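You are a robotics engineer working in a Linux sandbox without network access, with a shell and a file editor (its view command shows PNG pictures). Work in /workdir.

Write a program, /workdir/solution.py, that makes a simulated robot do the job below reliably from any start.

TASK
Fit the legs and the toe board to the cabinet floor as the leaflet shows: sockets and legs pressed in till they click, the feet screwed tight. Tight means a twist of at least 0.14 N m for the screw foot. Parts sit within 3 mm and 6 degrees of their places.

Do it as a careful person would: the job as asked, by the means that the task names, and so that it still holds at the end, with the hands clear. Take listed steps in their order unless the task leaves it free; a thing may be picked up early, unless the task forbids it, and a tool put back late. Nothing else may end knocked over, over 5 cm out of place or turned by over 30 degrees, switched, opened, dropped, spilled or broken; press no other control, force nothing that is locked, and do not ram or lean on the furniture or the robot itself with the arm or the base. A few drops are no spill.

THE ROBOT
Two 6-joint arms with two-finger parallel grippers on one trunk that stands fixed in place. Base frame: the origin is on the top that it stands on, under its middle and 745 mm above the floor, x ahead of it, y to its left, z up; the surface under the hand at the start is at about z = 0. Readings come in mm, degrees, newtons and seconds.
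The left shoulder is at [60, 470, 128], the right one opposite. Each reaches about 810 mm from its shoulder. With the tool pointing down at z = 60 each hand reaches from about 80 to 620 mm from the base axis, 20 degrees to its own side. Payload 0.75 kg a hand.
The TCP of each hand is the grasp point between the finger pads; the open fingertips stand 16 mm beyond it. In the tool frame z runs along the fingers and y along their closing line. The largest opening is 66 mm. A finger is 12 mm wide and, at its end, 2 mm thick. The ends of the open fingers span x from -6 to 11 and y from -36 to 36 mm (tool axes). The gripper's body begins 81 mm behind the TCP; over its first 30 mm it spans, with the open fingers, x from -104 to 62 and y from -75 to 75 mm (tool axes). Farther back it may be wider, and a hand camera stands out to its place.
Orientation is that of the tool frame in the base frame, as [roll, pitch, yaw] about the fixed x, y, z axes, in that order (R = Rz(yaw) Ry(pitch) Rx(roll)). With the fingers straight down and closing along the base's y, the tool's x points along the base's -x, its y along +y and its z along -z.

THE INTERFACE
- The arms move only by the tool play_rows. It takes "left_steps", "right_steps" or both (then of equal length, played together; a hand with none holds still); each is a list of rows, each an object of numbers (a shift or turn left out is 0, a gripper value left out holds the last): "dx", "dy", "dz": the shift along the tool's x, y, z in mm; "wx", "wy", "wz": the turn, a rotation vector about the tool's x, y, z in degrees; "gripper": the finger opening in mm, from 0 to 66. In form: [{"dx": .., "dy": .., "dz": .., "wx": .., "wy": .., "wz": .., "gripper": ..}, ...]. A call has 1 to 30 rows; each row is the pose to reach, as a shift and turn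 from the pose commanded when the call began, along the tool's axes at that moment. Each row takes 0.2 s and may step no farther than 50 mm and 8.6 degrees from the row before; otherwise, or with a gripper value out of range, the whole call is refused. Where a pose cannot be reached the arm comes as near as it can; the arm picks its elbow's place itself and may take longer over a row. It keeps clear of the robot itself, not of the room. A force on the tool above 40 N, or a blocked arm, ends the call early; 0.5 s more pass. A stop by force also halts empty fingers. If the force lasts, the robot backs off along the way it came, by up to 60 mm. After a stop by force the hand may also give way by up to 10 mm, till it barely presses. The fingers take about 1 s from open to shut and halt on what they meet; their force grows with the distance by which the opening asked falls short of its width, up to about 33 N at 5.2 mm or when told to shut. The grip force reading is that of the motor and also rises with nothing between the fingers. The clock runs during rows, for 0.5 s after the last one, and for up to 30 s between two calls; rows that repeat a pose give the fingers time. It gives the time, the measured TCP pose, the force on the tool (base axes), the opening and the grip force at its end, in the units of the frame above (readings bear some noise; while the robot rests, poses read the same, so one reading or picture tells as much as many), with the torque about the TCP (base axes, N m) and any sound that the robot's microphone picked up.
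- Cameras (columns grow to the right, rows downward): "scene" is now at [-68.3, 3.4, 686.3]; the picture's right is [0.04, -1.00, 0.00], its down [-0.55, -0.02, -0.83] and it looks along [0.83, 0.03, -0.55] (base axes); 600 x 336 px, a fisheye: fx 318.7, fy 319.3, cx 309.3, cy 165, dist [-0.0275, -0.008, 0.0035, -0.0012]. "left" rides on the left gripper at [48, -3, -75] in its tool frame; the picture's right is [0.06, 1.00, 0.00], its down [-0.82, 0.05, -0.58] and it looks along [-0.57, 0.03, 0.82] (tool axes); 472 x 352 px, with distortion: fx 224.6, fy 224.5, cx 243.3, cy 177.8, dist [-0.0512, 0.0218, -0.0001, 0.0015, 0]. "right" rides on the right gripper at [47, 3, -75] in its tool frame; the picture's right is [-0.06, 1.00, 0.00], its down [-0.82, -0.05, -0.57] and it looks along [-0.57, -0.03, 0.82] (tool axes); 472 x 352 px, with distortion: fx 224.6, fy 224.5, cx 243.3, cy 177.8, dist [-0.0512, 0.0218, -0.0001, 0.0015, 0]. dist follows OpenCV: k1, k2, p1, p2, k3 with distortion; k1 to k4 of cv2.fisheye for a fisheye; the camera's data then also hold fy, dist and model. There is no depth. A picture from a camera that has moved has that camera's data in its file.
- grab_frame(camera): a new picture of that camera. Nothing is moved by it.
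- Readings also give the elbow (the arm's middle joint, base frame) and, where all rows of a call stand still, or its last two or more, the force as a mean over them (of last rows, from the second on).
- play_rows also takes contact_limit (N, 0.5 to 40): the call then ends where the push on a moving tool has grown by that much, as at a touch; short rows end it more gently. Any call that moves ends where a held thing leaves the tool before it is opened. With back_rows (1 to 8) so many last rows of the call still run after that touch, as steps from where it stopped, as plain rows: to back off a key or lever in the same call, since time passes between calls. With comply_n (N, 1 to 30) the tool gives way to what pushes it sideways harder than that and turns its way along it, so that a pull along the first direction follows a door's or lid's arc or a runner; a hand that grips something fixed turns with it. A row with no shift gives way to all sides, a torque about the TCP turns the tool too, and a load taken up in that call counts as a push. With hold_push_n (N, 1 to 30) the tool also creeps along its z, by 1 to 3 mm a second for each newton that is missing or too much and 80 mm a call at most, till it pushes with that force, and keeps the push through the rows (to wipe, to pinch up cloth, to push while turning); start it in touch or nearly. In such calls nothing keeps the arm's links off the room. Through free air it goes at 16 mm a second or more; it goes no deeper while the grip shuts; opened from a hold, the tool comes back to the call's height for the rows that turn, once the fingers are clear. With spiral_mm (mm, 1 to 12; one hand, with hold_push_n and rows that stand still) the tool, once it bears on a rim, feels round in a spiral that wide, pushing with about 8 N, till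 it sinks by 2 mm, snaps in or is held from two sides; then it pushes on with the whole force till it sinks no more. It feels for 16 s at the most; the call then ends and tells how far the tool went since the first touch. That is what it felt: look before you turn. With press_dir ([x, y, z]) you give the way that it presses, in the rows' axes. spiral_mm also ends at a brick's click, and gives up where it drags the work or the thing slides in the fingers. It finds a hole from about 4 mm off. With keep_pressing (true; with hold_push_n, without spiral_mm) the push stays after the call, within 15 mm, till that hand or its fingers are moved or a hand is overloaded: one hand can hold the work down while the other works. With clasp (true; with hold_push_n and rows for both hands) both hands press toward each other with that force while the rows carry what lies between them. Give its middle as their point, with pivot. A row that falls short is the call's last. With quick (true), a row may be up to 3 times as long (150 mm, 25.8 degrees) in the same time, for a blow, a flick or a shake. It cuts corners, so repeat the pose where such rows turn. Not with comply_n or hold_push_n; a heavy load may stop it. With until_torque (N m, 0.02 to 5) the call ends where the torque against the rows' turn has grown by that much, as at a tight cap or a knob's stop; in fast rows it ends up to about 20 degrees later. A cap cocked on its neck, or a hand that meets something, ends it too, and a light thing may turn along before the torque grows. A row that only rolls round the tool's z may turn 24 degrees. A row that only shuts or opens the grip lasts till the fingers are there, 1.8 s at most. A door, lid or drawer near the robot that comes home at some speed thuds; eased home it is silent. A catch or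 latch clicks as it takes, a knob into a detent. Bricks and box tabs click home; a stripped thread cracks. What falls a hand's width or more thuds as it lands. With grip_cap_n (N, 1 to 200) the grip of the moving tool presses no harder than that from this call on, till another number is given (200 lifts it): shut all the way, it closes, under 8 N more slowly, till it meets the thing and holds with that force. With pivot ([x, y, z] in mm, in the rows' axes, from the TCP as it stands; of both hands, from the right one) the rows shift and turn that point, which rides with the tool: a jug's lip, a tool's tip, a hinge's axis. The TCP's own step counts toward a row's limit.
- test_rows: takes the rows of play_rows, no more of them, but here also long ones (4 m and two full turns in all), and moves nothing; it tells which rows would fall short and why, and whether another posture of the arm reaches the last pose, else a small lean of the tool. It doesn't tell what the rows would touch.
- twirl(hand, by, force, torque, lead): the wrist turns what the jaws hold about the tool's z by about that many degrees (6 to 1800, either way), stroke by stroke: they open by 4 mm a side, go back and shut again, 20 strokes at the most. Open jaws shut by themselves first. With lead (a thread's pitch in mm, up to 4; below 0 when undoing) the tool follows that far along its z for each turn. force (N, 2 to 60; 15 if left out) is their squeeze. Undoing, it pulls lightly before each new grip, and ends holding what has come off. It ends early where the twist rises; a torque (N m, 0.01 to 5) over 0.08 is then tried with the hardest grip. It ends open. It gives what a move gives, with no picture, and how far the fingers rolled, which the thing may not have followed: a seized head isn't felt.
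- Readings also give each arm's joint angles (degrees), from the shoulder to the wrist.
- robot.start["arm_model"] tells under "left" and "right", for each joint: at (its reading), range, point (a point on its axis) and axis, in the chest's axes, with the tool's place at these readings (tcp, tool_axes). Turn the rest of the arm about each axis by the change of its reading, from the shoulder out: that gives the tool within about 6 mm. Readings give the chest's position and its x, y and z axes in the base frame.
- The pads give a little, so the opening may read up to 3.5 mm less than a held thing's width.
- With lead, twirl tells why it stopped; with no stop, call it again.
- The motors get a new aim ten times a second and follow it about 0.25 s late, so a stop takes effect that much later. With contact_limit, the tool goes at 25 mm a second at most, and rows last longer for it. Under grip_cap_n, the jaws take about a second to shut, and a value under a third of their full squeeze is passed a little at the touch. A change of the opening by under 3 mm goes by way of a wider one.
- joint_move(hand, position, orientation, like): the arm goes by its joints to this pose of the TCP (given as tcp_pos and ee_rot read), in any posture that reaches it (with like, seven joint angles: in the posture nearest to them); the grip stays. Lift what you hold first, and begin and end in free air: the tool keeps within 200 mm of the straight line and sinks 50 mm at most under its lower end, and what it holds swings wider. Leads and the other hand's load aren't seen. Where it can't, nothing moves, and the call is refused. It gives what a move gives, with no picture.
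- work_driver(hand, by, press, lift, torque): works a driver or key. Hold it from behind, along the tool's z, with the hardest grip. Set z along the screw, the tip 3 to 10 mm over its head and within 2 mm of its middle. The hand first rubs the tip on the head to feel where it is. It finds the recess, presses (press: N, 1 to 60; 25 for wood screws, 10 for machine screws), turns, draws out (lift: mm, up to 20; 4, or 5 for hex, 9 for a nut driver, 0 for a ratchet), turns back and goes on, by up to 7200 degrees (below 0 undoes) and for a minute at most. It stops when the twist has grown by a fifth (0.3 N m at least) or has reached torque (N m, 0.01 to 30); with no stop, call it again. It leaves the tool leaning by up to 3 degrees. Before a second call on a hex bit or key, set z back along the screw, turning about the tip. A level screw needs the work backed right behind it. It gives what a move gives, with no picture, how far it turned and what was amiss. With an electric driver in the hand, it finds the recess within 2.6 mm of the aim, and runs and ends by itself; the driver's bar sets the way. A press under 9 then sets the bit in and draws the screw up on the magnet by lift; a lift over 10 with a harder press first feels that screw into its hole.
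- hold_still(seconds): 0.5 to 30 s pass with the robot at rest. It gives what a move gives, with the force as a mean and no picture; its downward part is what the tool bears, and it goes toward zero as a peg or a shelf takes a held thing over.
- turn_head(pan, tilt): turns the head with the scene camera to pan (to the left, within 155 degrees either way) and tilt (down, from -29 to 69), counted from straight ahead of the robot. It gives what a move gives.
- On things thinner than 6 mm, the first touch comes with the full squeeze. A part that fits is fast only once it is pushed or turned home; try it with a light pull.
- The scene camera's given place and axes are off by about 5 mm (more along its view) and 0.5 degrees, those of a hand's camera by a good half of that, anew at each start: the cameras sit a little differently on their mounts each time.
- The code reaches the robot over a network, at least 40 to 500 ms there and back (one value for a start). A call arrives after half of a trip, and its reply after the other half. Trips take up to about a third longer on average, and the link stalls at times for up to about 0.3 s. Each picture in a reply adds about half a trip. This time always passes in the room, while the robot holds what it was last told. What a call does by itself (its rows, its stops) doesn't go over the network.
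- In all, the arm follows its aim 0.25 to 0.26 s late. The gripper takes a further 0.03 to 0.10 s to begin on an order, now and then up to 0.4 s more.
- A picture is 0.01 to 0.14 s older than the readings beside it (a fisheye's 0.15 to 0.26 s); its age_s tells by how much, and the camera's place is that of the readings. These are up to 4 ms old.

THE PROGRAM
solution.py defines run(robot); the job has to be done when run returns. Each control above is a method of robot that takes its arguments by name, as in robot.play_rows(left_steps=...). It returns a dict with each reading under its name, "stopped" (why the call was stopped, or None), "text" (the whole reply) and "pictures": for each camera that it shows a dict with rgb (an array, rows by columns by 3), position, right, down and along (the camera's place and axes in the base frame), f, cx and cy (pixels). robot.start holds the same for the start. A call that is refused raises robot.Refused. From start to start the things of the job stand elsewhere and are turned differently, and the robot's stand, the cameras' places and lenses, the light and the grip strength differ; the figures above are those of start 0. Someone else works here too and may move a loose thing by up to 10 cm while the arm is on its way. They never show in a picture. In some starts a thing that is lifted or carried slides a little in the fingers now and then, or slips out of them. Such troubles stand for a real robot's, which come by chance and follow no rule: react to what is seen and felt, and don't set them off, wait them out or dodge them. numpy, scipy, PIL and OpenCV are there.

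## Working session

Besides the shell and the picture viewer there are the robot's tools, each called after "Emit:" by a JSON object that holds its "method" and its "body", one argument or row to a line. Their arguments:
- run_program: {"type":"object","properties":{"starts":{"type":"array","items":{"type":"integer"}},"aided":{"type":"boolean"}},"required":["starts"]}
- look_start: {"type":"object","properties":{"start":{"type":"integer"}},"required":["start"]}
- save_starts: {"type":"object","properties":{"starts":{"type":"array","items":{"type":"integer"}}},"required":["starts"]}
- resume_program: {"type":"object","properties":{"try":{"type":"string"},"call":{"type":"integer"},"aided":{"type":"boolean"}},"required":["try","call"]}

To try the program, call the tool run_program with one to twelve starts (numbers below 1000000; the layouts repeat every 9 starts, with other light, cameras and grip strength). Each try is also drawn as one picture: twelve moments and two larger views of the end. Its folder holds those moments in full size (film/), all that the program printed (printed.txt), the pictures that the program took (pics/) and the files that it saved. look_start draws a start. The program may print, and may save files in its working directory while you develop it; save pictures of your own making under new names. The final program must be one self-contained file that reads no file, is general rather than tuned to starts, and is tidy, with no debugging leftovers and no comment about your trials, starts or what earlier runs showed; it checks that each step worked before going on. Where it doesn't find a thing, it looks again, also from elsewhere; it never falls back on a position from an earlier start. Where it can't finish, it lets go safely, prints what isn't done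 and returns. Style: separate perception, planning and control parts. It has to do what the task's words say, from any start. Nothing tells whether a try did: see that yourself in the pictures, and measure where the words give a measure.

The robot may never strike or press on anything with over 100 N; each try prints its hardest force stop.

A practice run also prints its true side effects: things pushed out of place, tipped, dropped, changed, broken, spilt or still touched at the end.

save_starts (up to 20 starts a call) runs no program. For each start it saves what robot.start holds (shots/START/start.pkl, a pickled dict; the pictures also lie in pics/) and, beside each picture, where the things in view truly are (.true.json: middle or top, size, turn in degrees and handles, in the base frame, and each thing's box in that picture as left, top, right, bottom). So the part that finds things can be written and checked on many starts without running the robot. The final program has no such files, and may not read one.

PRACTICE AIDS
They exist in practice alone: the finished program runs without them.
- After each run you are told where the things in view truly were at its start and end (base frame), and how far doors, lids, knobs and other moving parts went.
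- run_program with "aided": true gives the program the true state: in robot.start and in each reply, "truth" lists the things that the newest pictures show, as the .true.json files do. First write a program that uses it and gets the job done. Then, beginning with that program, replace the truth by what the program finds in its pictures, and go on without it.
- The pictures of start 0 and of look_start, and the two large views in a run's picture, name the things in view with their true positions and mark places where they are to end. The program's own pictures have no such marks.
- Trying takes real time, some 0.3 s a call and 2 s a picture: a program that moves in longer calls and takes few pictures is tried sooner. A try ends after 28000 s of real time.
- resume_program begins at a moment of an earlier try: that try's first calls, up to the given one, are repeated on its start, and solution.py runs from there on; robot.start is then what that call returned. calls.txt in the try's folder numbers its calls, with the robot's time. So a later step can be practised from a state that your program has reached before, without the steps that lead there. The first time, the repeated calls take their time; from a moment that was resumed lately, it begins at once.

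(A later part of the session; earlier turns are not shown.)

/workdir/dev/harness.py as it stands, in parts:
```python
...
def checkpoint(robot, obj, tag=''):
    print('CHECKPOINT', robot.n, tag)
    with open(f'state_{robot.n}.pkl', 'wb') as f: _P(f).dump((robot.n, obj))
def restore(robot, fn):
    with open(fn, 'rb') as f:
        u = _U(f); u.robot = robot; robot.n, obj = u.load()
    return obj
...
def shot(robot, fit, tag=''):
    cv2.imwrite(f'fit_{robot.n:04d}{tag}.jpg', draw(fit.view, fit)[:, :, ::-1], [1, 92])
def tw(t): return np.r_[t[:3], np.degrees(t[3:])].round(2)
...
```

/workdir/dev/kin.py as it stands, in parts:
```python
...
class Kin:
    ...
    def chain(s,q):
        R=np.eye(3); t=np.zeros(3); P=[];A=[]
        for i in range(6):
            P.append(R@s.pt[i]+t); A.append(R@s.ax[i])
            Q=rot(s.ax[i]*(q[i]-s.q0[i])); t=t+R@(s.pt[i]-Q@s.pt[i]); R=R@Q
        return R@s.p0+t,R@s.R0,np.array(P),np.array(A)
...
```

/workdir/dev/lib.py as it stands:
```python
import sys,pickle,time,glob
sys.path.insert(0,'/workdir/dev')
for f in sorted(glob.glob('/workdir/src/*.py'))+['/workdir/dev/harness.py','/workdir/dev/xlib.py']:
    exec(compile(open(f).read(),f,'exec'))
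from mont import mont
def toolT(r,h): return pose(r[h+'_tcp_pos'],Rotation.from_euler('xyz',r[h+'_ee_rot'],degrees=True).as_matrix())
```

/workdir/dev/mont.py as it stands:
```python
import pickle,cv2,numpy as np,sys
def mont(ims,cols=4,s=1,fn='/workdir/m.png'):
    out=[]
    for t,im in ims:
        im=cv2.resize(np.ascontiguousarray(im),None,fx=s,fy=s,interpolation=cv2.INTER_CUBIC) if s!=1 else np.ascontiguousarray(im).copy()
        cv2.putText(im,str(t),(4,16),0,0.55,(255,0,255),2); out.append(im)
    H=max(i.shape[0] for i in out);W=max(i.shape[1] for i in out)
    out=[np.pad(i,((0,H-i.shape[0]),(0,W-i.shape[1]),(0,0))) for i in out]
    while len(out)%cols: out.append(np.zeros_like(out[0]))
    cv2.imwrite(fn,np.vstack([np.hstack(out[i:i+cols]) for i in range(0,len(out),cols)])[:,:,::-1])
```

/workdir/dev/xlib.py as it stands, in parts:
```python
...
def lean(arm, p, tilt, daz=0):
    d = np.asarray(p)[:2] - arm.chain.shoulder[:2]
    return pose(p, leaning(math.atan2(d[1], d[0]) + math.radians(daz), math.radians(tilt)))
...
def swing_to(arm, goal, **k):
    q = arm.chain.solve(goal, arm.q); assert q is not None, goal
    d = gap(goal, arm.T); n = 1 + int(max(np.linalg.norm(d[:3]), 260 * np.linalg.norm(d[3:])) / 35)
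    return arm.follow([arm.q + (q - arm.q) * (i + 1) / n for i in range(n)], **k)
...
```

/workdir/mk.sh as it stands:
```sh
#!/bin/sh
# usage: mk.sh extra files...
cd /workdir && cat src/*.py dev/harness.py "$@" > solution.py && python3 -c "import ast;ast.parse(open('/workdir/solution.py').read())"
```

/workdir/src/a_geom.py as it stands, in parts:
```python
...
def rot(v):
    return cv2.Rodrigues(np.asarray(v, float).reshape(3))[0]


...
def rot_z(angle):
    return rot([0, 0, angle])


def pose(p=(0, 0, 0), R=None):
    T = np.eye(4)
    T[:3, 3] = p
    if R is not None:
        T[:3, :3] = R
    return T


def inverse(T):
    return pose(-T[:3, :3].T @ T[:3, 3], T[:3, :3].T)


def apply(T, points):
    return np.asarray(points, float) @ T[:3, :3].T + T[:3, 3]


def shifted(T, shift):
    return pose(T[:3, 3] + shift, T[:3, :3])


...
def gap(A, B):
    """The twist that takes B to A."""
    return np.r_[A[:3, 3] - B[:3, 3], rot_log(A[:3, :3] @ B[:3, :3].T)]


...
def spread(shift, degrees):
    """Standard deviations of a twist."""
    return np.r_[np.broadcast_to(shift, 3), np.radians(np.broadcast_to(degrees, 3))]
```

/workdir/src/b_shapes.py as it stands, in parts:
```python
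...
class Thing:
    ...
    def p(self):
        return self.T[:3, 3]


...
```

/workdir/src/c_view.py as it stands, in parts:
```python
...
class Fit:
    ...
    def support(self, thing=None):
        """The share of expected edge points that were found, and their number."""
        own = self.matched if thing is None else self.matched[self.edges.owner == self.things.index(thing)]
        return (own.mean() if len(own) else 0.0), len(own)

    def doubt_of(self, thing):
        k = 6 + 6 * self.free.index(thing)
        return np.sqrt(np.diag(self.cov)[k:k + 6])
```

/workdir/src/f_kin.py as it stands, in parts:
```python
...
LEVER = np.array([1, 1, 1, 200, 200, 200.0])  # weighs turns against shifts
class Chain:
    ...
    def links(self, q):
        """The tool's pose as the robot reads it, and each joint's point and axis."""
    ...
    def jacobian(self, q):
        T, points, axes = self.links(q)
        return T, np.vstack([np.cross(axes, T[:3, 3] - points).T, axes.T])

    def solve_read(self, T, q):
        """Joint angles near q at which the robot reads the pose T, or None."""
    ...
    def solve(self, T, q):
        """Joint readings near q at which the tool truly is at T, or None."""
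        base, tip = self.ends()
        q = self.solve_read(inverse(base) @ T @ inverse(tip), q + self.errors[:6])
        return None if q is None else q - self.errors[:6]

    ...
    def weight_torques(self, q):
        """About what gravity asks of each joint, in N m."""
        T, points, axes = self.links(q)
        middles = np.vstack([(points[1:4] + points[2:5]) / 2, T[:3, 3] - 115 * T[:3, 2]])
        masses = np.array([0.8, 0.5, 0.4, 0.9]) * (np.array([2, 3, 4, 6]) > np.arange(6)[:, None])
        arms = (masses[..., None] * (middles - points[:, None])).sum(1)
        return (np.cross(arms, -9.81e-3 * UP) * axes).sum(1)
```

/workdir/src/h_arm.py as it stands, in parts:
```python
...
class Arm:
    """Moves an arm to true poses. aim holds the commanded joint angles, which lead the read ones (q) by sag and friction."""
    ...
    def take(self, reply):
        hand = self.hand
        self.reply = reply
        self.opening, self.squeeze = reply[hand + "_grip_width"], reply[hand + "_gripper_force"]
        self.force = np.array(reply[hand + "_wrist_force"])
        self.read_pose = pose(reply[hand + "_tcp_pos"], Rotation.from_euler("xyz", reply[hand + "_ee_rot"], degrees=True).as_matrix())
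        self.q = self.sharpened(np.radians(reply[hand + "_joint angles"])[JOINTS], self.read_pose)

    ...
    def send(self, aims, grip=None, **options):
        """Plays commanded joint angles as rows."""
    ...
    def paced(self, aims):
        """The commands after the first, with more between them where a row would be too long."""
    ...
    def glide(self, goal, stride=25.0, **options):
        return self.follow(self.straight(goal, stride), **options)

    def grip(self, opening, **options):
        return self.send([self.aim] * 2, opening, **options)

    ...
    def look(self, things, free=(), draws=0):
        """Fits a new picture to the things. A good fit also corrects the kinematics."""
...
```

View /workdir/m.png

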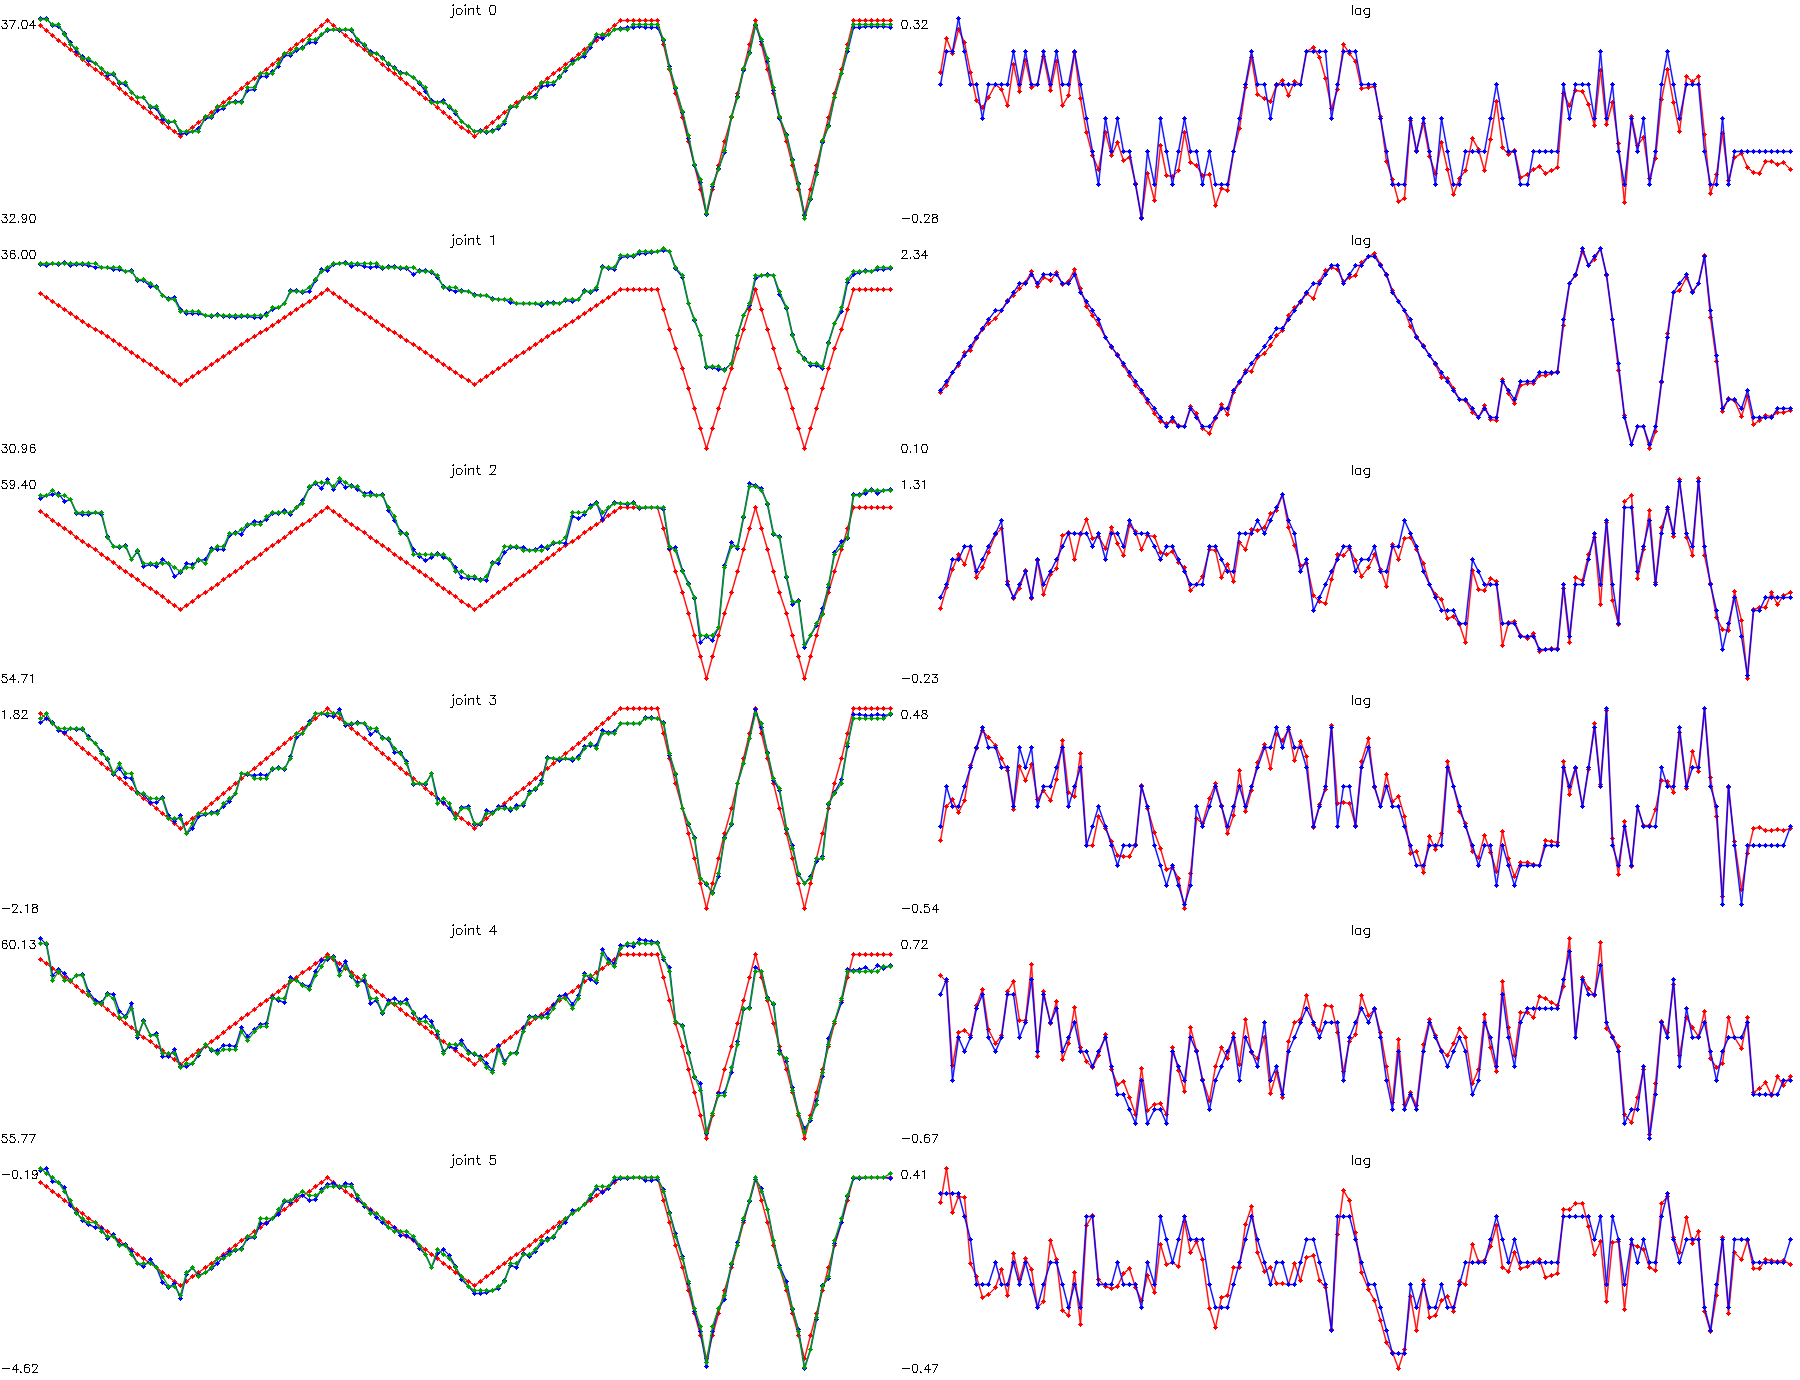

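```bash
cd /workdir && cat >> dev/xlib.py <<'E'
def near(W, kind, p): return min((t for t in W if t.kind == kind), key=lambda t: np.linalg.norm(t.p[:2] - p[:2]))
def truth(robot, name, p):
    c = [t for t in (robot.truth or []) if name in t['name']]
    if not c: return None
    t = min(c, key=lambda t: np.linalg.norm(np.array(t['centre'][:2]) - p[:2])); return {k: t[k] for k in t if k not in ('box', 'name')}
def settle(a, goal, tol=0.7, tz=2.0, n=6, point=np.zeros(3)):
    for i in range(n + 1):
        e = apply(goal, point) - apply(a.T, point)
        if np.hypot(*e[:2]) < tol and abs(e[2]) < tz or i == n: return i, e
        e[2] *= abs(e[2]) > tz / 2
        J = a.chain.jacobian(a.q)[1]
        a.send([a.aim + np.linalg.solve(J.T @ (J * LEVER[:, None] ** 2) + 400 * np.eye(6), J[:3].T @ e)] * 2)
def push(a, F, rows=3, rest=1, **k):
    J = a.chain.jacobian(a.q)[1]; d = 1.38 * a.SAG * (J[:3].T @ np.asarray(F, float) / 1000); b = a.aim.copy()
    return a.send(a.paced([b + d * i / rows for i in range(rows + 1)]) + [b + d] * rest, **k)
def grasp_pose(a, p, tilt, daz=0, deep=8):
    return lean(a, p, tilt, daz) @ pose((-3, 0, -deep))
def sound(a): return [l for l in a.reply['text'].split('\n') if not l.startswith(('left_', 'right_', 'chest', 'head', 'time_s', 'truth'))]
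def held_look(robot, a, W, th, H, doubt=None, extra=()):
    th.T = a.T @ H; th.doubt = spread(2.5, 4) if doubt is None else doubt
    f = a.look(W, free=[th] + list(extra)); H2 = inverse(a.T) @ th.T
    print('   held', tw(gap(H2, H)), 'sup', np.round(f.support(th), 2), np.round(f.support(), 2), 'doubt', tw(f.doubt_of(th)), 'at', th.p, 'lean', np.degrees(th.T[:2, 2]), truth(robot, th.kind, th.p)); shot(robot, f)
    return H2
def pick(robot, a, W, th, z, tilt, daz=0, lift=30, deep=8, **k):
    g = grasp_pose(a, th.p + [0, 0, z], tilt, daz, deep)
    swing_to(a, shifted(g, [0, 0, 75])); a.glide(shifted(g, [0, 0, 38]), 15, rest=2)
    th.doubt = np.r_[3, 3, 0.5, 0, 0, 0.1 * (th.kind == 'clip')]; f = a.look(W, free=[th]); print('pre', th.p, np.round(f.support(th), 2)); shot(robot, f)
    g = grasp_pose(a, th.p + [0, 0, z], tilt, daz, deep)
    a.glide(shifted(g, [0, 0, 3]), 10); print('settle', settle(a, g, 1.0, 1.5))
    f = a.look(W, free=[th]); print('at', th.p, np.round(f.support(th), 2), (inverse(a.T) @ th.T)[:3, 3]); shot(robot, f)
    a.grip(0, **k); print('grip', a.opening, a.squeeze, tw(gap(a.T, g)))
    H = held_look(robot, a, W, th, inverse(a.T) @ th.T)
    a.glide(shifted(a.T, [0, 0, lift]), 8, rest=2, free=False); print('lifted', a.opening, a.force, sound(a))
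    return held_look(robot, a, W, th, H)
def over(a, H, p, daz=0):
    """tool pose with the held part upright at p"""
    T = inverse(H); d = np.asarray(p)[:2] - a.chain.shoulder[:2]
    return pose(p, rot_z(math.atan2(d[1], d[0]) + math.radians(daz) - math.atan2(T[1, 1], T[0, 1]) + math.pi / 2)) @ T
E
cat > dev/x3.py <<'E'


def main(robot):
    A, W = restore(robot, '/workdir/runs/007_start0/state_25.pkl')
    a = A['right']; s = near(W, 'socket', np.array([550, -150]))
    H = pick(robot, a, W, s, 17, 32)
    hole = np.array([475, -35, 30.])
    swing_to(a, over(a, H, hole + [0, 0, 50])); a.glide(over(a, H, hole + [0, 0, 20]), 10, rest=2)
    H = held_look(robot, a, W, s, H)
    checkpoint(robot, (A, W, s, H))
    tip = apply(H, [0, 0, -12])
    for off in ([0, 0], [1.5, 0], [0, 2.5], [-3.5, 0], [0, 0]):
        g = over(a, H, hole + [*off, 15]); a.glide(g, 6); print('off', off, 'settle', settle(a, g, point=tip))
        for i in range(5):
            push(a, [0, 0, -1.5]); print('    ', apply(a.T @ H, [0, 0, -12]) - hole, a.force, sound(a))
        H = held_look(robot, a, W, s, H)
        if off != [0, 0] or 'first' not in locals():
            first = 1
            a.glide(over(a, H, hole + [0, 0, 24]), 6, free=False, rest=2); print('up', a.force, apply(a.T @ H, [0, 0, -12]) - hole)
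            H = held_look(robot, a, W, s, H)
    checkpoint(robot, (A, W, s, H))
    for i in range(10):
        push(a, [0, 0, -3]); print('    ', apply(a.T @ H, [0, 0, -12]) - hole, a.force, sound(a))
        if a.reply['stopped']: break
    H = held_look(robot, a, W, s, H)
E
./mk.sh dev/xlib.py dev/x3.py
```

```text
(no output)
```

Emit:
{"method": "resume_program", "body": {
  "try": "007_start0",
  "call": 25,
  "aided": true
}}

```text
start 0: the program ran to its end; ended at 142 s after 89 calls; force stops 0; side effects: legs socket1 is still touched; picture: runs/009_start0/film.png
truly, at the start (base frame, mm): toe clip middle [439.0, -150.0, 31.0], turned 90.0 degrees; toe clip middle [439.0, -235.0, 31.0], turned 90.0 degrees; short toe board middle [520.0, 435.0, 52.0], turned 180.0 degrees; leg socket middle [635.0, -150.0, 33.0], turned 90.0 degrees; cabinet leg middle [637.0, 280.0, 46.0], turned 90.0 degrees; screw foot middle [637.0, 358.0, 32.0], turned 90.0 degrees; leg socket middle [550.0, -150.0, 33.0], turned 90.0 degrees; cabinet leg middle [559.0, 280.0, 46.0], turned 90.0 degrees; screw foot middle [559.0, 358.0, 32.0], turned 90.0 degrees; leg socket middle [635.0, -235.0, 33.0], turned 90.0 degrees; cabinet leg middle [481.0, 280.0, 46.0], turned 90.0 degrees; screw foot middle [481.0, 358.0, 32.0], turned 90.0 degrees; leg socket middle [550.0, -235.0, 33.0], turned 90.0 degrees; cabinet leg middle [403.0, 280.0, 46.0], turned 90.0 degrees; screw foot middle [403.0, 358.0, 32.0], turned 90.0 degrees; legs leaflet middle [174.0, 25.0, 133.0], turned 90.0 degrees
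truly, at the end (base frame, mm): toe clip middle [439.0, -150.0, 31.0], turned 90.0 degrees; toe clip middle [439.0, -235.0, 31.0], turned 90.0 degrees; short toe board middle [520.0, 435.0, 52.0], turned 180.0 degrees; leg socket middle [635.0, -150.0, 33.0], turned 90.0 degrees; cabinet leg middle [637.0, 280.0, 46.0], turned 90.0 degrees; screw foot middle [637.0, 358.0, 32.0], turned 90.0 degrees; leg socket middle [474.0, -36.0, 39.0], turned 101.0 degrees; cabinet leg middle [559.0, 280.0, 46.0], turned 90.0 degrees; screw foot middle [559.0, 358.0, 32.0], turned 90.0 degrees; leg socket middle [635.0, -235.0, 33.0], turned 90.0 degrees; cabinet leg middle [481.0, 280.0, 46.0], turned 90.0 degrees; screw foot middle [481.0, 358.0, 32.0], turned 90.0 degrees; leg socket middle [550.0, -235.0, 33.0], turned 90.0 degrees; cabinet leg middle [403.0, 280.0, 46.0], turned 90.0 degrees; screw foot middle [403.0, 358.0, 32.0], turned 90.0 degrees; legs jig board middle [520.0, 70.0, 21.0], turned 90.0 degrees
  ] doubt [0.28 0.29 0.3  0.59 0.59 4.  ] at [474.84 -35.14  54.48] lean [0.06 0.13] {'centre': [474.0, -35.0, 61.0], 'size': [52.0, 51.0, 37.0], 'yaw': 103.0, 'tilt': 2, 'foot_top_z': [41.0, 80.0]}
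off [0, 0] settle (0, array([ 0.02, -0.56, -0.19]))
     [-0.6   0.36 -0.73] [-2.2 -1.   1.4] ["right joints allow a turn about the tool's z of: [170.0, -170.0]"]
     [-0.44  0.01 -1.64] [-4.3 -3.6 -0.9] ["right joints allow a turn about the tool's z of: [170.0, -170.0]"]
     [-0.48 -0.04 -1.75] [3.1 3.2 4.4] ["right joints allow a turn about the tool's z of: [170.0, -170.0]"]
     [-0.45 -0.27 -2.65] [4.5 4.4 5.4] ["right joints allow a turn about the tool's z of: [170.0, -170.0]"]
     [-0.59 -0.43 -2.75] [1.5 0.6 5.1] ["right joints allow a turn about the tool's z of: [170.0, -170.0]"]
   held [-0.11 -0.03  0.04  0.14 -0.5  -0.17] sup [  0.69 115.  ] [  0.84 284.  ] doubt [0.27 0.29 0.31 0.59 0.56 4.  ] at [475.05 -35.14  39.23] lean [-0.27 -0.21] {'centre': [475.0, -35.0, 46.0], 'size': [52.0, 51.0, 37.0], 'yaw': 103.0, 'tilt': 1, 'foot_top_z': [27.0, 65.0]}
CHECKPOINT 103 
     [-0.28 -0.46 -3.23] [2.6 3.1 6.3] ["right joints allow a turn about the tool's z of: [170.0, -170.0]"]
     [-0.48 -0.83 -4.92] [4.5 5.2 8.9] ["right joints allow a turn about the tool's z of: [170.0, -170.0]"]
     [-0.87 -1.14 -5.84] [ 7.4  7.9 13.9] ["right joints allow a turn about the tool's z of: [170.0, -170.0]"]
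     [-1.4  -1.67 -6.64] [ 2.1  2.  13.6] ["right joints allow a turn about the tool's z of: [170.0, -170.0]"]
     [-2.01 -2.33 -7.45] [ 2.4  1.  18.1] ["right joints allow a turn about the tool's z of: [170.0, -170.0]"]
     [-2.18 -2.49 -7.89] [ 2.7  2.6 19.4] ["right joints allow a turn about the tool's z of: [170.0, -170.0]"]
     [ -2.15  -2.6  -10.08] [ 8.2  8.6 23.8] ["right joints allow a turn about the tool's z of: [170.0, -170.0]"]
     [ -2.07  -2.77 -10.37] [ 7.3  7.9 24.6] ["right joints allow a turn about the tool's z of: [170.0, -170.0]"]
     [ -2.19  -3.04 -10.47] [ 6.8  7.3 24.5] ["right joints allow a turn about the tool's z of: [170.0, -170.0]"]
     [ -2.53  -3.35 -12.35] [ 6.3  6.3 27.3] ["right joints allow a turn about the tool's z of: [170.0, -170.0]", 'heard: snap']
   held [-3.05 -0.    0.62 -0.49 -3.58  0.19] sup [ 0.55 98.  ] [  0.81 263.  ] doubt [0.32 0.34 0.35 0.62 0.62 3.99] at [474.92 -35.57  30.58] lean [-1.89 -2.17] {'centre': [474.0, -36.0, 39.0], 'size': [52.0, 51.0, 37.0], 'yaw': 101.0, 'tilt': 4, 'foot_top_z': [18.0, 60.0]}
```

```bash
cd /workdir; cat runs/009_start0/printed.txt | cut -c1-330
```

```text
pre [ 550.48 -150.02   26.39] [  0.64 100.  ]
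settle (2, array([0.53, 0.07, 1.39]))
at [ 550.45 -150.53   25.88] [  0.55 134.  ] [11.84 -0.39 21.64]
grip 40.8 33.1 [-0.75  0.24 -1.67  0.01  0.13 -0.15]
   held [-0.25  0.94 -0.01  0.29 -1.02 -0.22] sup [ 0.58 98.  ] [  0.66 292.  ] doubt [0.4  0.28 0.31 0.71 0.57 4.  ] at [ 550.4  -149.68   26.06] lean [-1.08 -0.23] {'centre': [550.0, -150.0, 33.0], 'size': [52.0, 51.0, 37.0], 'yaw': 90.0, 'tilt': 0, 'foot_top_z': [14.0, 51.0]}
lifted 40.8 [ 0.9  0.4 -6.2] ["right joints allow a turn about the tool's z of: [170.0, -170.0]"]
   held [-0.22  0.1   0.01 -0.4  -0.93  0.07] sup [  0.69 114.  ] [  0.61 348.  ] doubt [0.33 0.26 0.26 0.61 0.56 4.  ] at [ 547.92 -152.97   51.49] lean [-1.11 -0.51] {'centre': [548.0, -153.0, 58.0], 'size': [52.0, 51.0, 37.0], 'yaw': 90.0, 'tilt': 0, 'foot_top_z': [39.0, 76.0]}
   held [-0.   -0.11  0.04  0.23  0.   -0.26] sup [  0.71 115.  ] [  0.85 336.  ] doubt [0.28 0.29 0.36 0.56 0.55 4.  ] at [475.57 -34.4   50.62] lean [-0.11  0.37] {'centre': [476.0, -34.0, 57.0], 'size': [52.0, 51.0, 37.0], 'yaw': 103.0, 'tilt': 2, 'foot_top_z': [38.0, 76.0]}
CHECKPOINT 39 
off [0, 0] settle (6, array([ 0.23, -0.42,  0.1 ]))
     [0.14 0.83 2.81] [-2.8 -3.5  1.6] ["right joints allow a turn about the tool's z of: [170.0, -170.0]"]
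     [-0.44  0.33  1.2 ] [-0.6 -0.3  3.3] ["right joints allow a turn about the tool's z of: [170.0, -170.0]"]
     [-0.69 -0.01 -0.9 ] [-1.4 -1.8  2.9] ["right joints allow a turn about the tool's z of: [170.0, -170.0]"]
     [-0.76 -0.02 -1.41] [-0.2  1.2  2.6] ["right joints allow a turn about the tool's z of: [170.0, -170.0]"]
     [-0.6  -0.17 -1.82] [-0.1 -0.3  4.5] ["right joints allow a turn about the tool's z of: [170.0, -170.0]"]
   held [-0.03 -0.   -0.01 -0.   -0.26 -0.  ] sup [  0.69 115.  ] [  0.84 284.  ] doubt [0.28 0.3  0.36 0.57 0.55 4.  ] at [475.05 -35.09  40.31] lean [0.15 0.36] {'centre': [475.0, -35.0, 47.0], 'size': [52.0, 51.0, 37.0], 'yaw': 103.0, 'tilt': 2, 'foot_top_z': [27.0, 66.0]}
up [ 2.4  0.6 -6.5] [ 0.45 -1.   11.96]
   held [-0.06 -0.01  0.05  0.02 -0.12 -0.13] sup [  0.71 115.  ] [  0.86 353.  ] doubt [0.28 0.29 0.32 0.59 0.57 4.  ] at [475.93 -35.69  54.08] lean [-0.19  0.33] {'centre': [476.0, -36.0, 60.0], 'size': [52.0, 51.0, 37.0], 'yaw': 103.0, 'tilt': 2, 'foot_top_z': [41.0, 80.0]}
off [1.5, 0] settle (3, array([ 0.41,  0.32, -0.14]))
     [ 0.81 -0.67  0.81] [-8.5 -7.6 -0.2] ["right joints allow a turn about the tool's z of: [170.0, -170.0]"]
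     [ 0.76 -1.28 -0.7 ] [-6.2 -5.6  0.1] ["right joints allow a turn about the tool's z of: [170.0, -170.0]"]
     [ 0.18 -0.6  -1.11] [-2.5 -2.5  0.8] ["right joints allow a turn about the tool's z of: [170.0, -170.0]"]
     [ 0.24 -0.67 -1.9 ] [-3.7 -2.3  3.5] ["right joints allow a turn about the tool's z of: [170.0, -170.0]"]
     [ 0.2  -0.92 -2.71] [-4.1 -4.3  4.3] ["right joints allow a turn about the tool's z of: [170.0, -170.0]"]
   held [ 0.    0.06  0.   -0.07 -0.01 -0.05] sup [  0.67 115.  ] [  0.83 282.  ] doubt [0.28 0.3  0.32 0.59 0.57 4.  ] at [475.3  -35.08  39.56] lean [0.58 0.73] {'centre': [475.0, -35.0, 46.0], 'size': [52.0, 51.0, 37.0], 'yaw': 103.0, 'tilt': 2, 'foot_top_z': [26.0, 66.0]}
up [ 7.3  7.  -3.5] [ 0.36  0.37 12.82]
   held [-0.01 -0.01 -0.04  0.05 -0.   -0.12] sup [  0.67 115.  ] [  0.79 350.  ] doubt [0.29 0.29 0.31 0.59 0.55 4.  ] at [475.54 -34.61  54.81] lean [-0.05 -0.08] {'centre': [476.0, -35.0, 61.0], 'size': [52.0, 51.0, 37.0], 'yaw': 103.0, 'tilt': 1, 'foot_top_z': [42.0, 80.0]}
off [0, 2.5] settle (6, array([-0.  , -0.77,  0.81]))
     [0.02 2.36 0.39] [0.3 0.4 0. ] ["right joints allow a turn about the tool's z of: [170.0, -170.0]"]
     [0.03 2.26 0.29] [-1.6 -0.4  1.6] ["right joints allow a turn about the tool's z of: [170.0, -170.0]"]
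     [-0.77  0.25 -0.94] [-2.4 -1.8  3.3] ["right joints allow a turn about the tool's z of: [170.0, -170.0]"]
     [-0.77  0.7  -2.24] [2.1 2.9 6. ] ["right joints allow a turn about the tool's z of: [170.0, -170.0]"]
     [-0.86  0.61 -2.34] [-1.  -1.7  4.5] ["right joints allow a turn about the tool's z of: [170.0, -170.0]"]
   held [ 0.03  0.01  0.01 -0.24  0.01  0.02] sup [  0.67 115.  ] [  0.82 289.  ] doubt [0.28 0.3  0.34 0.59 0.58 4.  ] at [475.14 -34.88  39.79] lean [0.8 0.5] {'centre': [475.0, -35.0, 46.0], 'size': [52.0, 51.0, 37.0], 'yaw': 103.0, 'tilt': 2, 'foot_top_z': [26.0, 66.0]}
up [ 3.5  2.7 -4.1] [-0.83 -1.9   7.84]
   held [-0.02  0.02  0.04 -0.08  0.03 -0.09] sup [  0.71 115.  ] [  0.84 354.  ] doubt [0.27 0.28 0.31 0.58 0.57 4.  ] at [474.66 -37.07  50.14] lean [0.29 0.83] {'centre': [474.0, -37.0, 57.0], 'size': [52.0, 51.0, 37.0], 'yaw': 103.0, 'tilt': 2, 'foot_top_z': [37.0, 76.0]}
off [-3.5, 0] settle (6, array([-0.09,  0.65, -0.85]))
     [-3.34 -0.96  4.02] [ 4.   4.  -3.3] ["right joints allow a turn about the tool's z of: [170.0, -170.0]"]
     [-3.78 -1.96  3.33] [ 3.   2.8 -2.8] ["right joints allow a turn about the tool's z of: [170.0, -170.0]"]
     [-4.09 -3.23  1.62] [ 0.4  0.5 -1.5] ["right joints allow a turn about the tool's z of: [170.0, -170.0]"]
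     [-5.18 -3.72  1.29] [-1.7 -0.9 -2.4] ["right joints allow a turn about the tool's z of: [170.0, -170.0]"]
     [-5.52 -3.49  1.29] [ 0.3 -0.7  0.1] ["right joints allow a turn about the tool's z of: [170.0, -170.0]"]
   held [ 0.    0.02  0.02  0.03 -0.   -0.1 ] sup [  0.7 115. ] [  0.88 383.  ] doubt [0.28 0.29 0.29 0.58 0.56 4.  ] at [469.9  -38.46  43.17] lean [0.27 0.22] {'centre': [469.0, -38.0, 50.0], 'size': [52.0, 51.0, 37.0], 'yaw': 103.0, 'tilt': 2, 'foot_top_z': [30.0, 69.0]}
up [-4.2 -4.   1.3] [-0.53 -0.25 12.41]
   held [-0.02 -0.02 -0.02 -0.08 -0.05  0.08] sup [  0.67 115.  ] [  0.84 358.  ] doubt [0.28 0.29 0.3  0.59 0.59 4.  ] at [474.84 -35.14  54.48] lean [0.06 0.13] {'centre': [474.0, -35.0, 61.0], 'size': [52.0, 51.0, 37.0], 'yaw': 103.0, 'tilt': 2, 'foot_top_z': [41.0, 80.0]}
off [0, 0] settle (0, array([ 0.02, -0.56, -0.19]))
     [-0.6   0.36 -0.73] [-2.2 -1.   1.4] ["right joints allow a turn about the tool's z of: [170.0, -170.0]"]
     [-0.44  0.01 -1.64] [-4.3 -3.6 -0.9] ["right joints allow a turn about the tool's z of: [170.0, -170.0]"]
     [-0.48 -0.04 -1.75] [3.1 3.2 4.4] ["right joints allow a turn about the tool's z of: [170.0, -170.0]"]
     [-0.45 -0.27 -2.65] [4.5 4.4 5.4] ["right joints allow a turn about the tool's z of: [170.0, -170.0]"]
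     [-0.59 -0.43 -2.75] [1.5 0.6 5.1] ["right joints allow a turn about the tool's z of: [170.0, -170.0]"]
   held [-0.11 -0.03  0.04  0.14 -0.5  -0.17] sup [  0.69 115.  ] [  0.84 284.  ] doubt [0.27 0.29 0.31 0.59 0.56 4.  ] at [475.05 -35.14  39.23] lean [-0.27 -0.21] {'centre': [475.0, -35.0, 46.0], 'size': [52.0, 51.0, 37.0], 'yaw': 103.0, 'tilt': 1, 'foot_top_z': [27.0, 65.0]}
CHECKPOINT 103 
     [-0.28 -0.46 -3.23] [2.6 3.1 6.3] ["right joints allow a turn about the tool's z of: [170.0, -170.0]"]
     [-0.48 -0.83 -4.92] [4.5 5.2 8.9] ["right joints allow a turn about the tool's z of: [170.0, -170.0]"]
     [-0.87 -1.14 -5.84] [ 7.4  7.9 13.9] ["right joints allow a turn about the tool's z of: [170.0, -170.0]"]
     [-1.4  -1.67 -6.64] [ 2.1  2.  13.6] ["right joints allow a turn about the tool's z of: [170.0, -170.0]"]
     [-2.01 -2.33 -7.45] [ 2.4  1.  18.1] ["right joints allow a turn about the tool's z of: [170.0, -170.0]"]
     [-2.18 -2.49 -7.89] [ 2.7  2.6 19.4] ["right joints allow a turn about the tool's z of: [170.0, -170.0]"]
     [ -2.15  -2.6  -10.08] [ 8.2  8.6 23.8] ["right joints allow a turn about the tool's z of: [170.0, -170.0]"]
     [ -2.07  -2.77 -10.37] [ 7.3  7.9 24.6] ["right joints allow a turn about the tool's z of: [170.0, -170.0]"]
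     [ -2.19  -3.04 -10.47] [ 6.8  7.3 24.5] ["right joints allow a turn about the tool's z of: [170.0, -170.0]"]
     [ -2.53  -3.35 -12.35] [ 6.3  6.3 27.3] ["right joints allow a turn about the tool's z of: [170.0, -170.0]", 'heard: snap']
   held [-3.05 -0.    0.62 -0.49 -3.58  0.19] sup [ 0.55 98.  ] [  0.81 263.  ] doubt [0.32 0.34 0.35 0.62 0.62 3.99] at [474.92 -35.57  30.58] lean [-1.89 -2.17] {'centre': [474.0, -36.0, 39.0], 'size': [52.0, 51.0, 37.0], 'yaw': 101.0, 'tilt': 4, 'foot_top_z': [18.0, 60.0]}
```

```bash
cd /workdir; head -3 runs/009_start0/calls.txt; tail -3 runs/009_start0/calls.txt; ls runs/009_start0; cd dev; cat > v2.py <<'E'
import sys,glob,cv2
from mont import mont
run=sys.argv[1]; fs=sorted(glob.glob(f'/workdir/runs/{run}/fit_*.jpg'))
if len(sys.argv)>2 and sys.argv[2]!='all': fs=[f for f in fs if int(f.split('fit_')[1][:4]) in eval(sys.argv[2])]
cols=int(sys.argv[3]) if len(sys.argv)>3 else 3
mont([(f.split('fit_')[1][:-4],cv2.imread(f)[:,:,::-1]) for f in fs],cols,min(1,1980/cols/944))
E
python3 v2.py 009_start0 "(28,33,35,37,39,103,114)" 3
```

```text
1 1.3 s turn_head
2 2.1 s joint_move
3 3.1 s play_rows
112 140.0 s play_rows
113 141.4 s play_rows
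114 141.5 s grab_frame
calls.txt
film
film.png
fit_0028.jpg
fit_0032.jpg
fit_0034.jpg
fit_0036.jpg
fit_0039.jpg
fit_0052.jpg
fit_0054.jpg
fit_0064.jpg
fit_0066.jpg
fit_0079.jpg
fit_0081.jpg
fit_0094.jpg
fit_0096.jpg
fit_0103.jpg
fit_0114.jpg
log.pkl
pics
printed.txt
solution.py
state_103.pkl
state_39.pkl
```

```bash
cd /workdir/dev; python3 v2.py 009_start0 "(28,34,36,39,103,114)" 3
```

```text
(no output)
```

View /workdir/m.png

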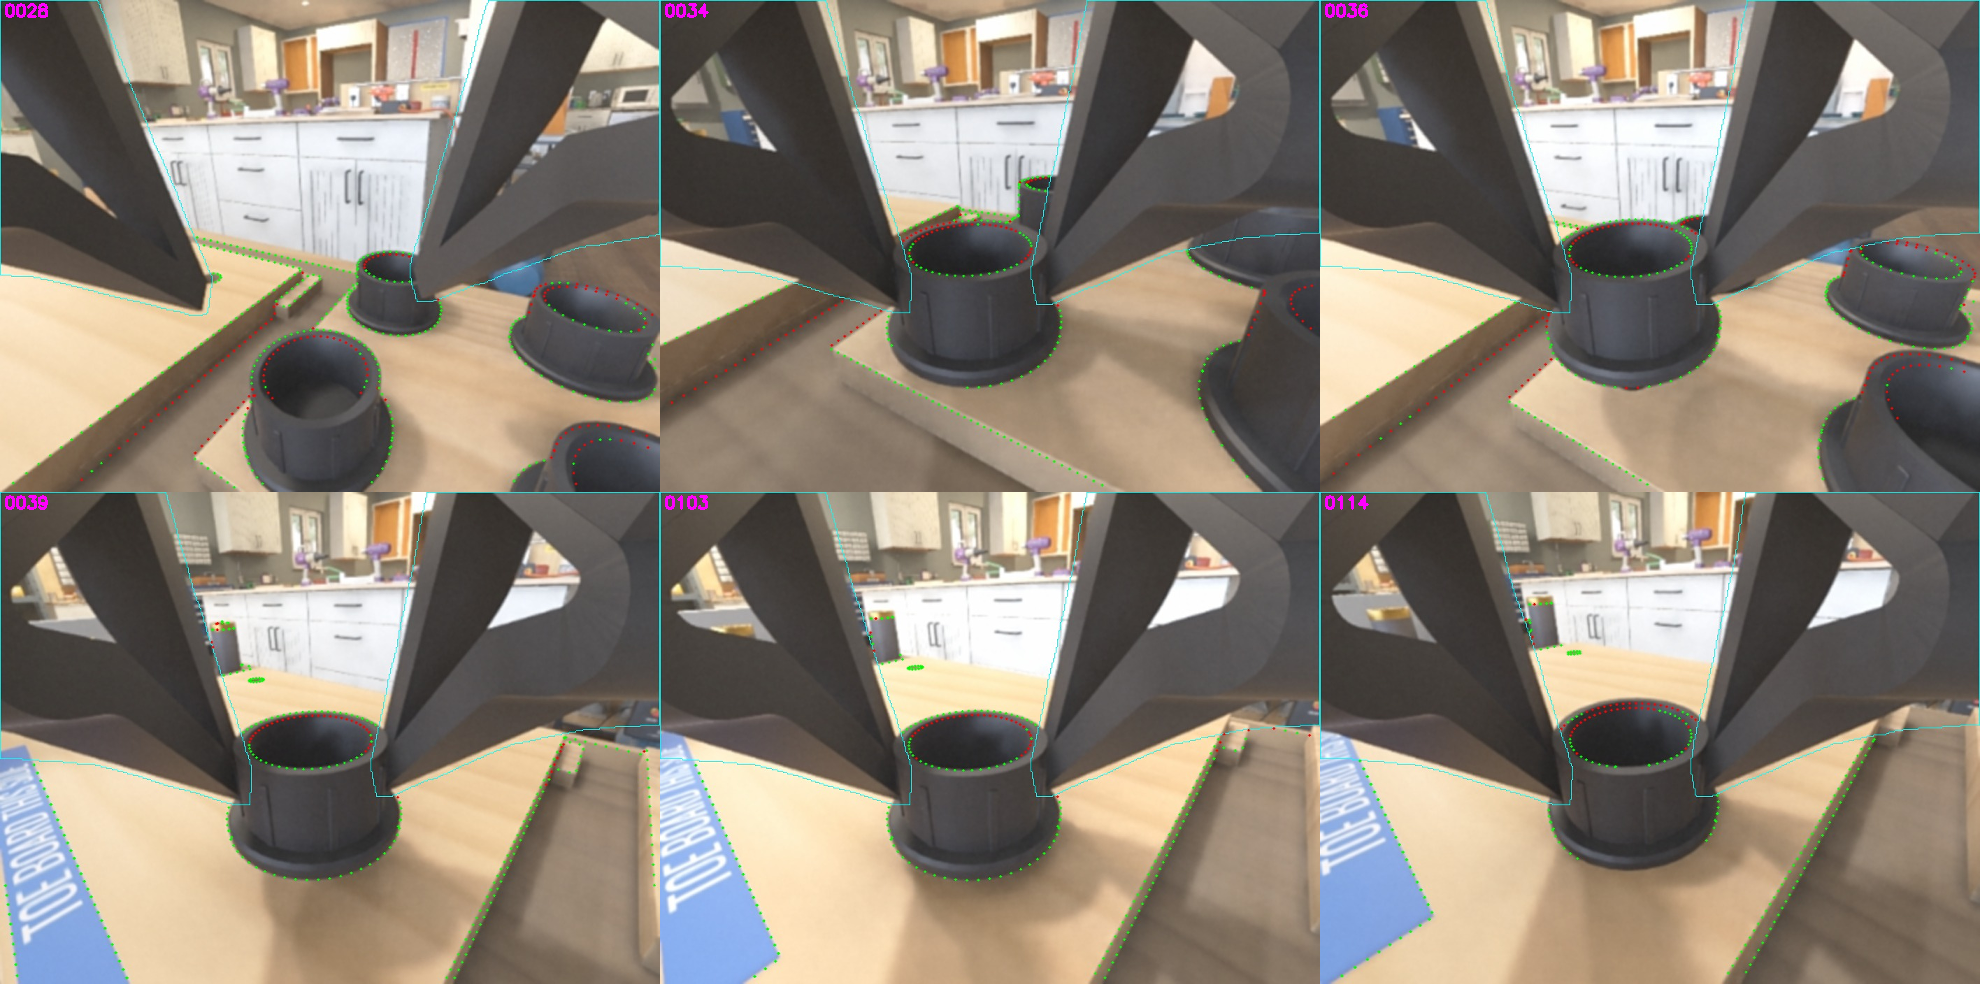

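```bash
cd /workdir; ls -l --time-style=full-iso runs/009_start0/*.jpg runs/009_start0/pics/*.png runs/007_start0/*.jpg runs/007_start0/*.pkl | awk '{print $7,$9}'; awk 'NR==25||NR==28||NR==32||NR==39||NR==52||NR==64||NR==79||NR==94||NR==103' runs/009_start0/calls.txt
```

```text
12:33:31.529748073 runs/007_start0/fit_0012.jpg
12:33:58.302888058 runs/007_start0/fit_0024.jpg
12:37:07.513758398 runs/007_start0/log.pkl
12:34:01.058149683 runs/007_start0/state_25.pkl
12:43:28.833776628 runs/009_start0/fit_0028.jpg
12:43:33.919037581 runs/009_start0/fit_0032.jpg
12:43:38.179295400 runs/009_start0/fit_0034.jpg
12:43:43.033779803 runs/009_start0/fit_0036.jpg
12:43:49.993777639 runs/009_start0/fit_0039.jpg
12:44:33.687214723 runs/009_start0/fit_0052.jpg
12:44:38.297779948 runs/009_start0/fit_0054.jpg
12:45:11.543274473 runs/009_start0/fit_0064.jpg
12:45:16.622358721 runs/009_start0/fit_0066.jpg
12:46:01.345783919 runs/009_start0/fit_0079.jpg
12:46:07.272819856 runs/009_start0/fit_0081.jpg
12:46:44.880471156 runs/009_start0/fit_0094.jpg
12:46:48.731974605 runs/009_start0/fit_0096.jpg
12:47:20.032558516 runs/009_start0/fit_0103.jpg
12:48:20.704109114 runs/009_start0/fit_0114.jpg
00:00:00.000000000 runs/009_start0/pics/036_right.png
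00:00:00.000000000 runs/009_start0/pics/041_right.png
00:00:00.000000000 runs/009_start0/pics/043_right.png
00:00:00.000000000 runs/009_start0/pics/045_right.png
00:00:00.000000000 runs/009_start0/pics/049_right.png
00:00:00.000000000 runs/009_start0/pics/065_right.png
00:00:00.000000000 runs/009_start0/pics/067_right.png
00:00:00.000000000 runs/009_start0/pics/079_right.png
00:00:00.000000000 runs/009_start0/pics/081_right.png
00:00:00.000000000 runs/009_start0/pics/097_right.png
00:00:00.000000000 runs/009_start0/pics/099_right.png
00:00:00.000000000 runs/009_start0/pics/115_right.png
00:00:00.000000000 runs/009_start0/pics/117_right.png
00:00:00.000000000 runs/009_start0/pics/125_right.png
00:00:00.000000000 runs/009_start0/pics/138_right.png
25 38.8 s play_rows
28 42.8 s grab_frame
32 47.0 s grab_frame
39 54.6 s grab_frame
52 69.4 s grab_frame
64 83.0 s grab_frame
79 99.7 s grab_frame
94 116.4 s grab_frame
103 127.0 s grab_frame
```

```bash
cd /workdir/dev; cat > t10.py <<'E'
from lib import *
from scipy.optimize import least_squares
class R0: pass
def track(run,hand,st,aim0=None):
    L=pickle.load(open(f'/workdir/runs/{run}/log.pkl','rb')); r=R0(); r.start=st; a=Arm(r,hand); out=[]; aim=aim0
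    for n,name,k,rep in L:
        if name=='joint_move' and k['hand']==hand:
            aim=a.chain.solve_read(pose(k['position'],Rotation.from_euler('xyz',k['orientation'],degrees=True).as_matrix()),a.q)
        if name=='play_rows' and hand+'_steps' in k:
            row=k[hand+'_steps'][-1]; a.take(rep)
            T=a.chain.links(aim)[0]@pose([row[c] for c in('dx','dy','dz')],rot(np.radians([row[c] for c in('wx','wy','wz')])))
            aim=a.chain.solve_read(T,a.q); out.append((n,aim.copy(),a.q.copy(),a.force.copy(),np.array(rep[hand+'_moment']),a.chain.jacobian(a.q)[1],a.chain.weight_torques(a.q),a.opening))
    return out
st=pickle.load(open('/workdir/shots/0/start.pkl','rb'))
o=track('007_start0','right',st)
aim25=[x for x in o if x[0]<=25][-1][1]
o2=track('009_start0','right',st,aim25); o3=track('008_start0','right',st,aim25)
pairs=[(a,b) for O in(o,o2,o3) for a,b in zip(O,O[1:]) if np.abs(a[2]-b[2]).max()<0.03 and abs(a[7]-b[7])<1]
pairs+=[(a,b) for O in(o,o2) for a,b in zip(O,O[4:]) if np.abs(a[2]-b[2]).max()<0.03 and abs(a[7]-b[7])<1]
print(len(pairs))
def mats(J):
    J=J.copy(); J[:3]/=1000
    return {'pinv':np.linalg.pinv(J[:3].T),'first3':np.c_[np.linalg.inv(J[:3,:3].T),np.zeros((3,3))],'full':np.linalg.inv(J.T)[:3]}
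for m in('pinv','first3','full'):
    X=np.vstack([mats(a[5])[m]*np.degrees((b[2]-b[1])-(a[2]-a[1])) for a,b in pairs]); y=np.concatenate([b[3]-a[3] for a,b in pairs])
    c=np.linalg.lstsq(X,y,rcond=None)[0]; print(m,'Nm/deg',c,'deg/Nm',1/c,(y-X@c).std(),y.std())
X=np.vstack([np.linalg.inv((a[5]/[[1000],[1000],[1000],[1],[1],[1]]).T)[3:]*np.degrees((b[2]-b[1])-(a[2]-a[1])) for a,b in pairs]); y=np.concatenate([b[4]-a[4] for a,b in pairs])
c=np.linalg.lstsq(X,y,rcond=None)[0]; print('moment',c,(y-X@c).std(),y.std())
E
python3 t10.py; python3 - <<'E'
import pickle
for s in range(0,18):
    st=pickle.load(open(f'/workdir/shots/{s}/start.pkl','rb')); print(s,st['head pan, tilt'],st['left_tcp_pos'],st['right_tcp_pos'],st['pictures']['scene']['f'])
E
```

```text
324
pinv Nm/deg [   0.52    3.22    3.01    0.8     3.72 -116.2 ] deg/Nm [ 1.92  0.31  0.33  1.24  0.27 -0.01] 3.703032351777838 4.794311399994284
first3 Nm/deg [0.42 1.87 1.43 0.   0.   0.  ] deg/Nm [2.39 0.54 0.7   inf  inf  inf] 4.1447552852221445 4.794311399994284
full Nm/deg [ 0.38  1.79  1.21 -0.07 -2.59  0.05] deg/Nm [  2.64   0.56   0.83 -14.94  -0.39  19.12] 3.736685763648521 4.794311399994284
moment [ 0.06 -0.1   0.02 -0.04  0.05  0.03] 0.16377863807820522 0.16522300724623873
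0 [2.1, 33.5] [378.5, 644.8, 223.2] [313.5, -276.4, 254.0] 318.7
1 [9.2, 39.9] [378.6, 644.4, 215.9] [369.7, -252.5, 226.7] 318.7
2 [20.1, 61.5] [378.7, 644.4, 222.9] [348.0, -230.1, 226.6] 318.7
3 [1.0, 41.5] [378.5, 644.6, 215.5] [351.5, -224.3, 226.8] 318.7
4 [3.7, 49.4] [378.6, 644.5, 213.8] [382.1, -242.0, 226.5] 318.7
5 [-5.7, 66.5] [343.6, 79.9, 225.0] [319.8, -268.9, 262.9] 318.7
6 [-0.9, 28.6] [395.6, 471.0, 203.4] [395.7, -469.4, 203.1] 318.7
7 [29.1, 38.4] [378.4, 644.6, 222.8] [308.6, -281.2, 293.3] 318.7
8 [19.9, 50.9] [378.7, 644.5, 215.5] [284.5, -210.3, 307.2] 318.7
9 [21.9, 28.6] [378.5, 644.6, 215.1] [353.4, -221.9, 226.2] 318.7
10 [9.1, 52.8] [341.5, 86.6, 252.4] [342.5, -238.7, 260.3] 318.7
11 [9.6, 59.5] [378.5, 644.5, 223.0] [314.4, -275.6, 299.8] 318.7
12 [-4.9, 51.4] [378.4, 644.7, 215.6] [350.9, -225.8, 227.1] 318.7
13 [23.9, 54.7] [378.7, 644.5, 213.3] [357.0, -312.9, 254.9] 318.7
14 [12.5, 67.9] [378.3, 644.3, 222.6] [269.5, -229.1, 314.6] 318.7
15 [21.3, 62.7] [378.5, 644.3, 217.4] [396.0, -469.5, 221.2] 318.7
16 [20.7, 56.5] [396.3, 470.8, 256.7] [340.2, -240.8, 262.9] 318.7
17 [22.6, 59.8] [395.5, 469.2, 202.9] [310.0, -281.2, 331.9] 318.7/workdir/dev/t10.py:26: RuntimeWarning: divide by zero encountered in divide
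  c=np.linalg.lstsq(X,y,rcond=None)[0]; print(m,'Nm/deg',c,'deg/Nm',1/c,(y-X@c).std(),y.std())
```

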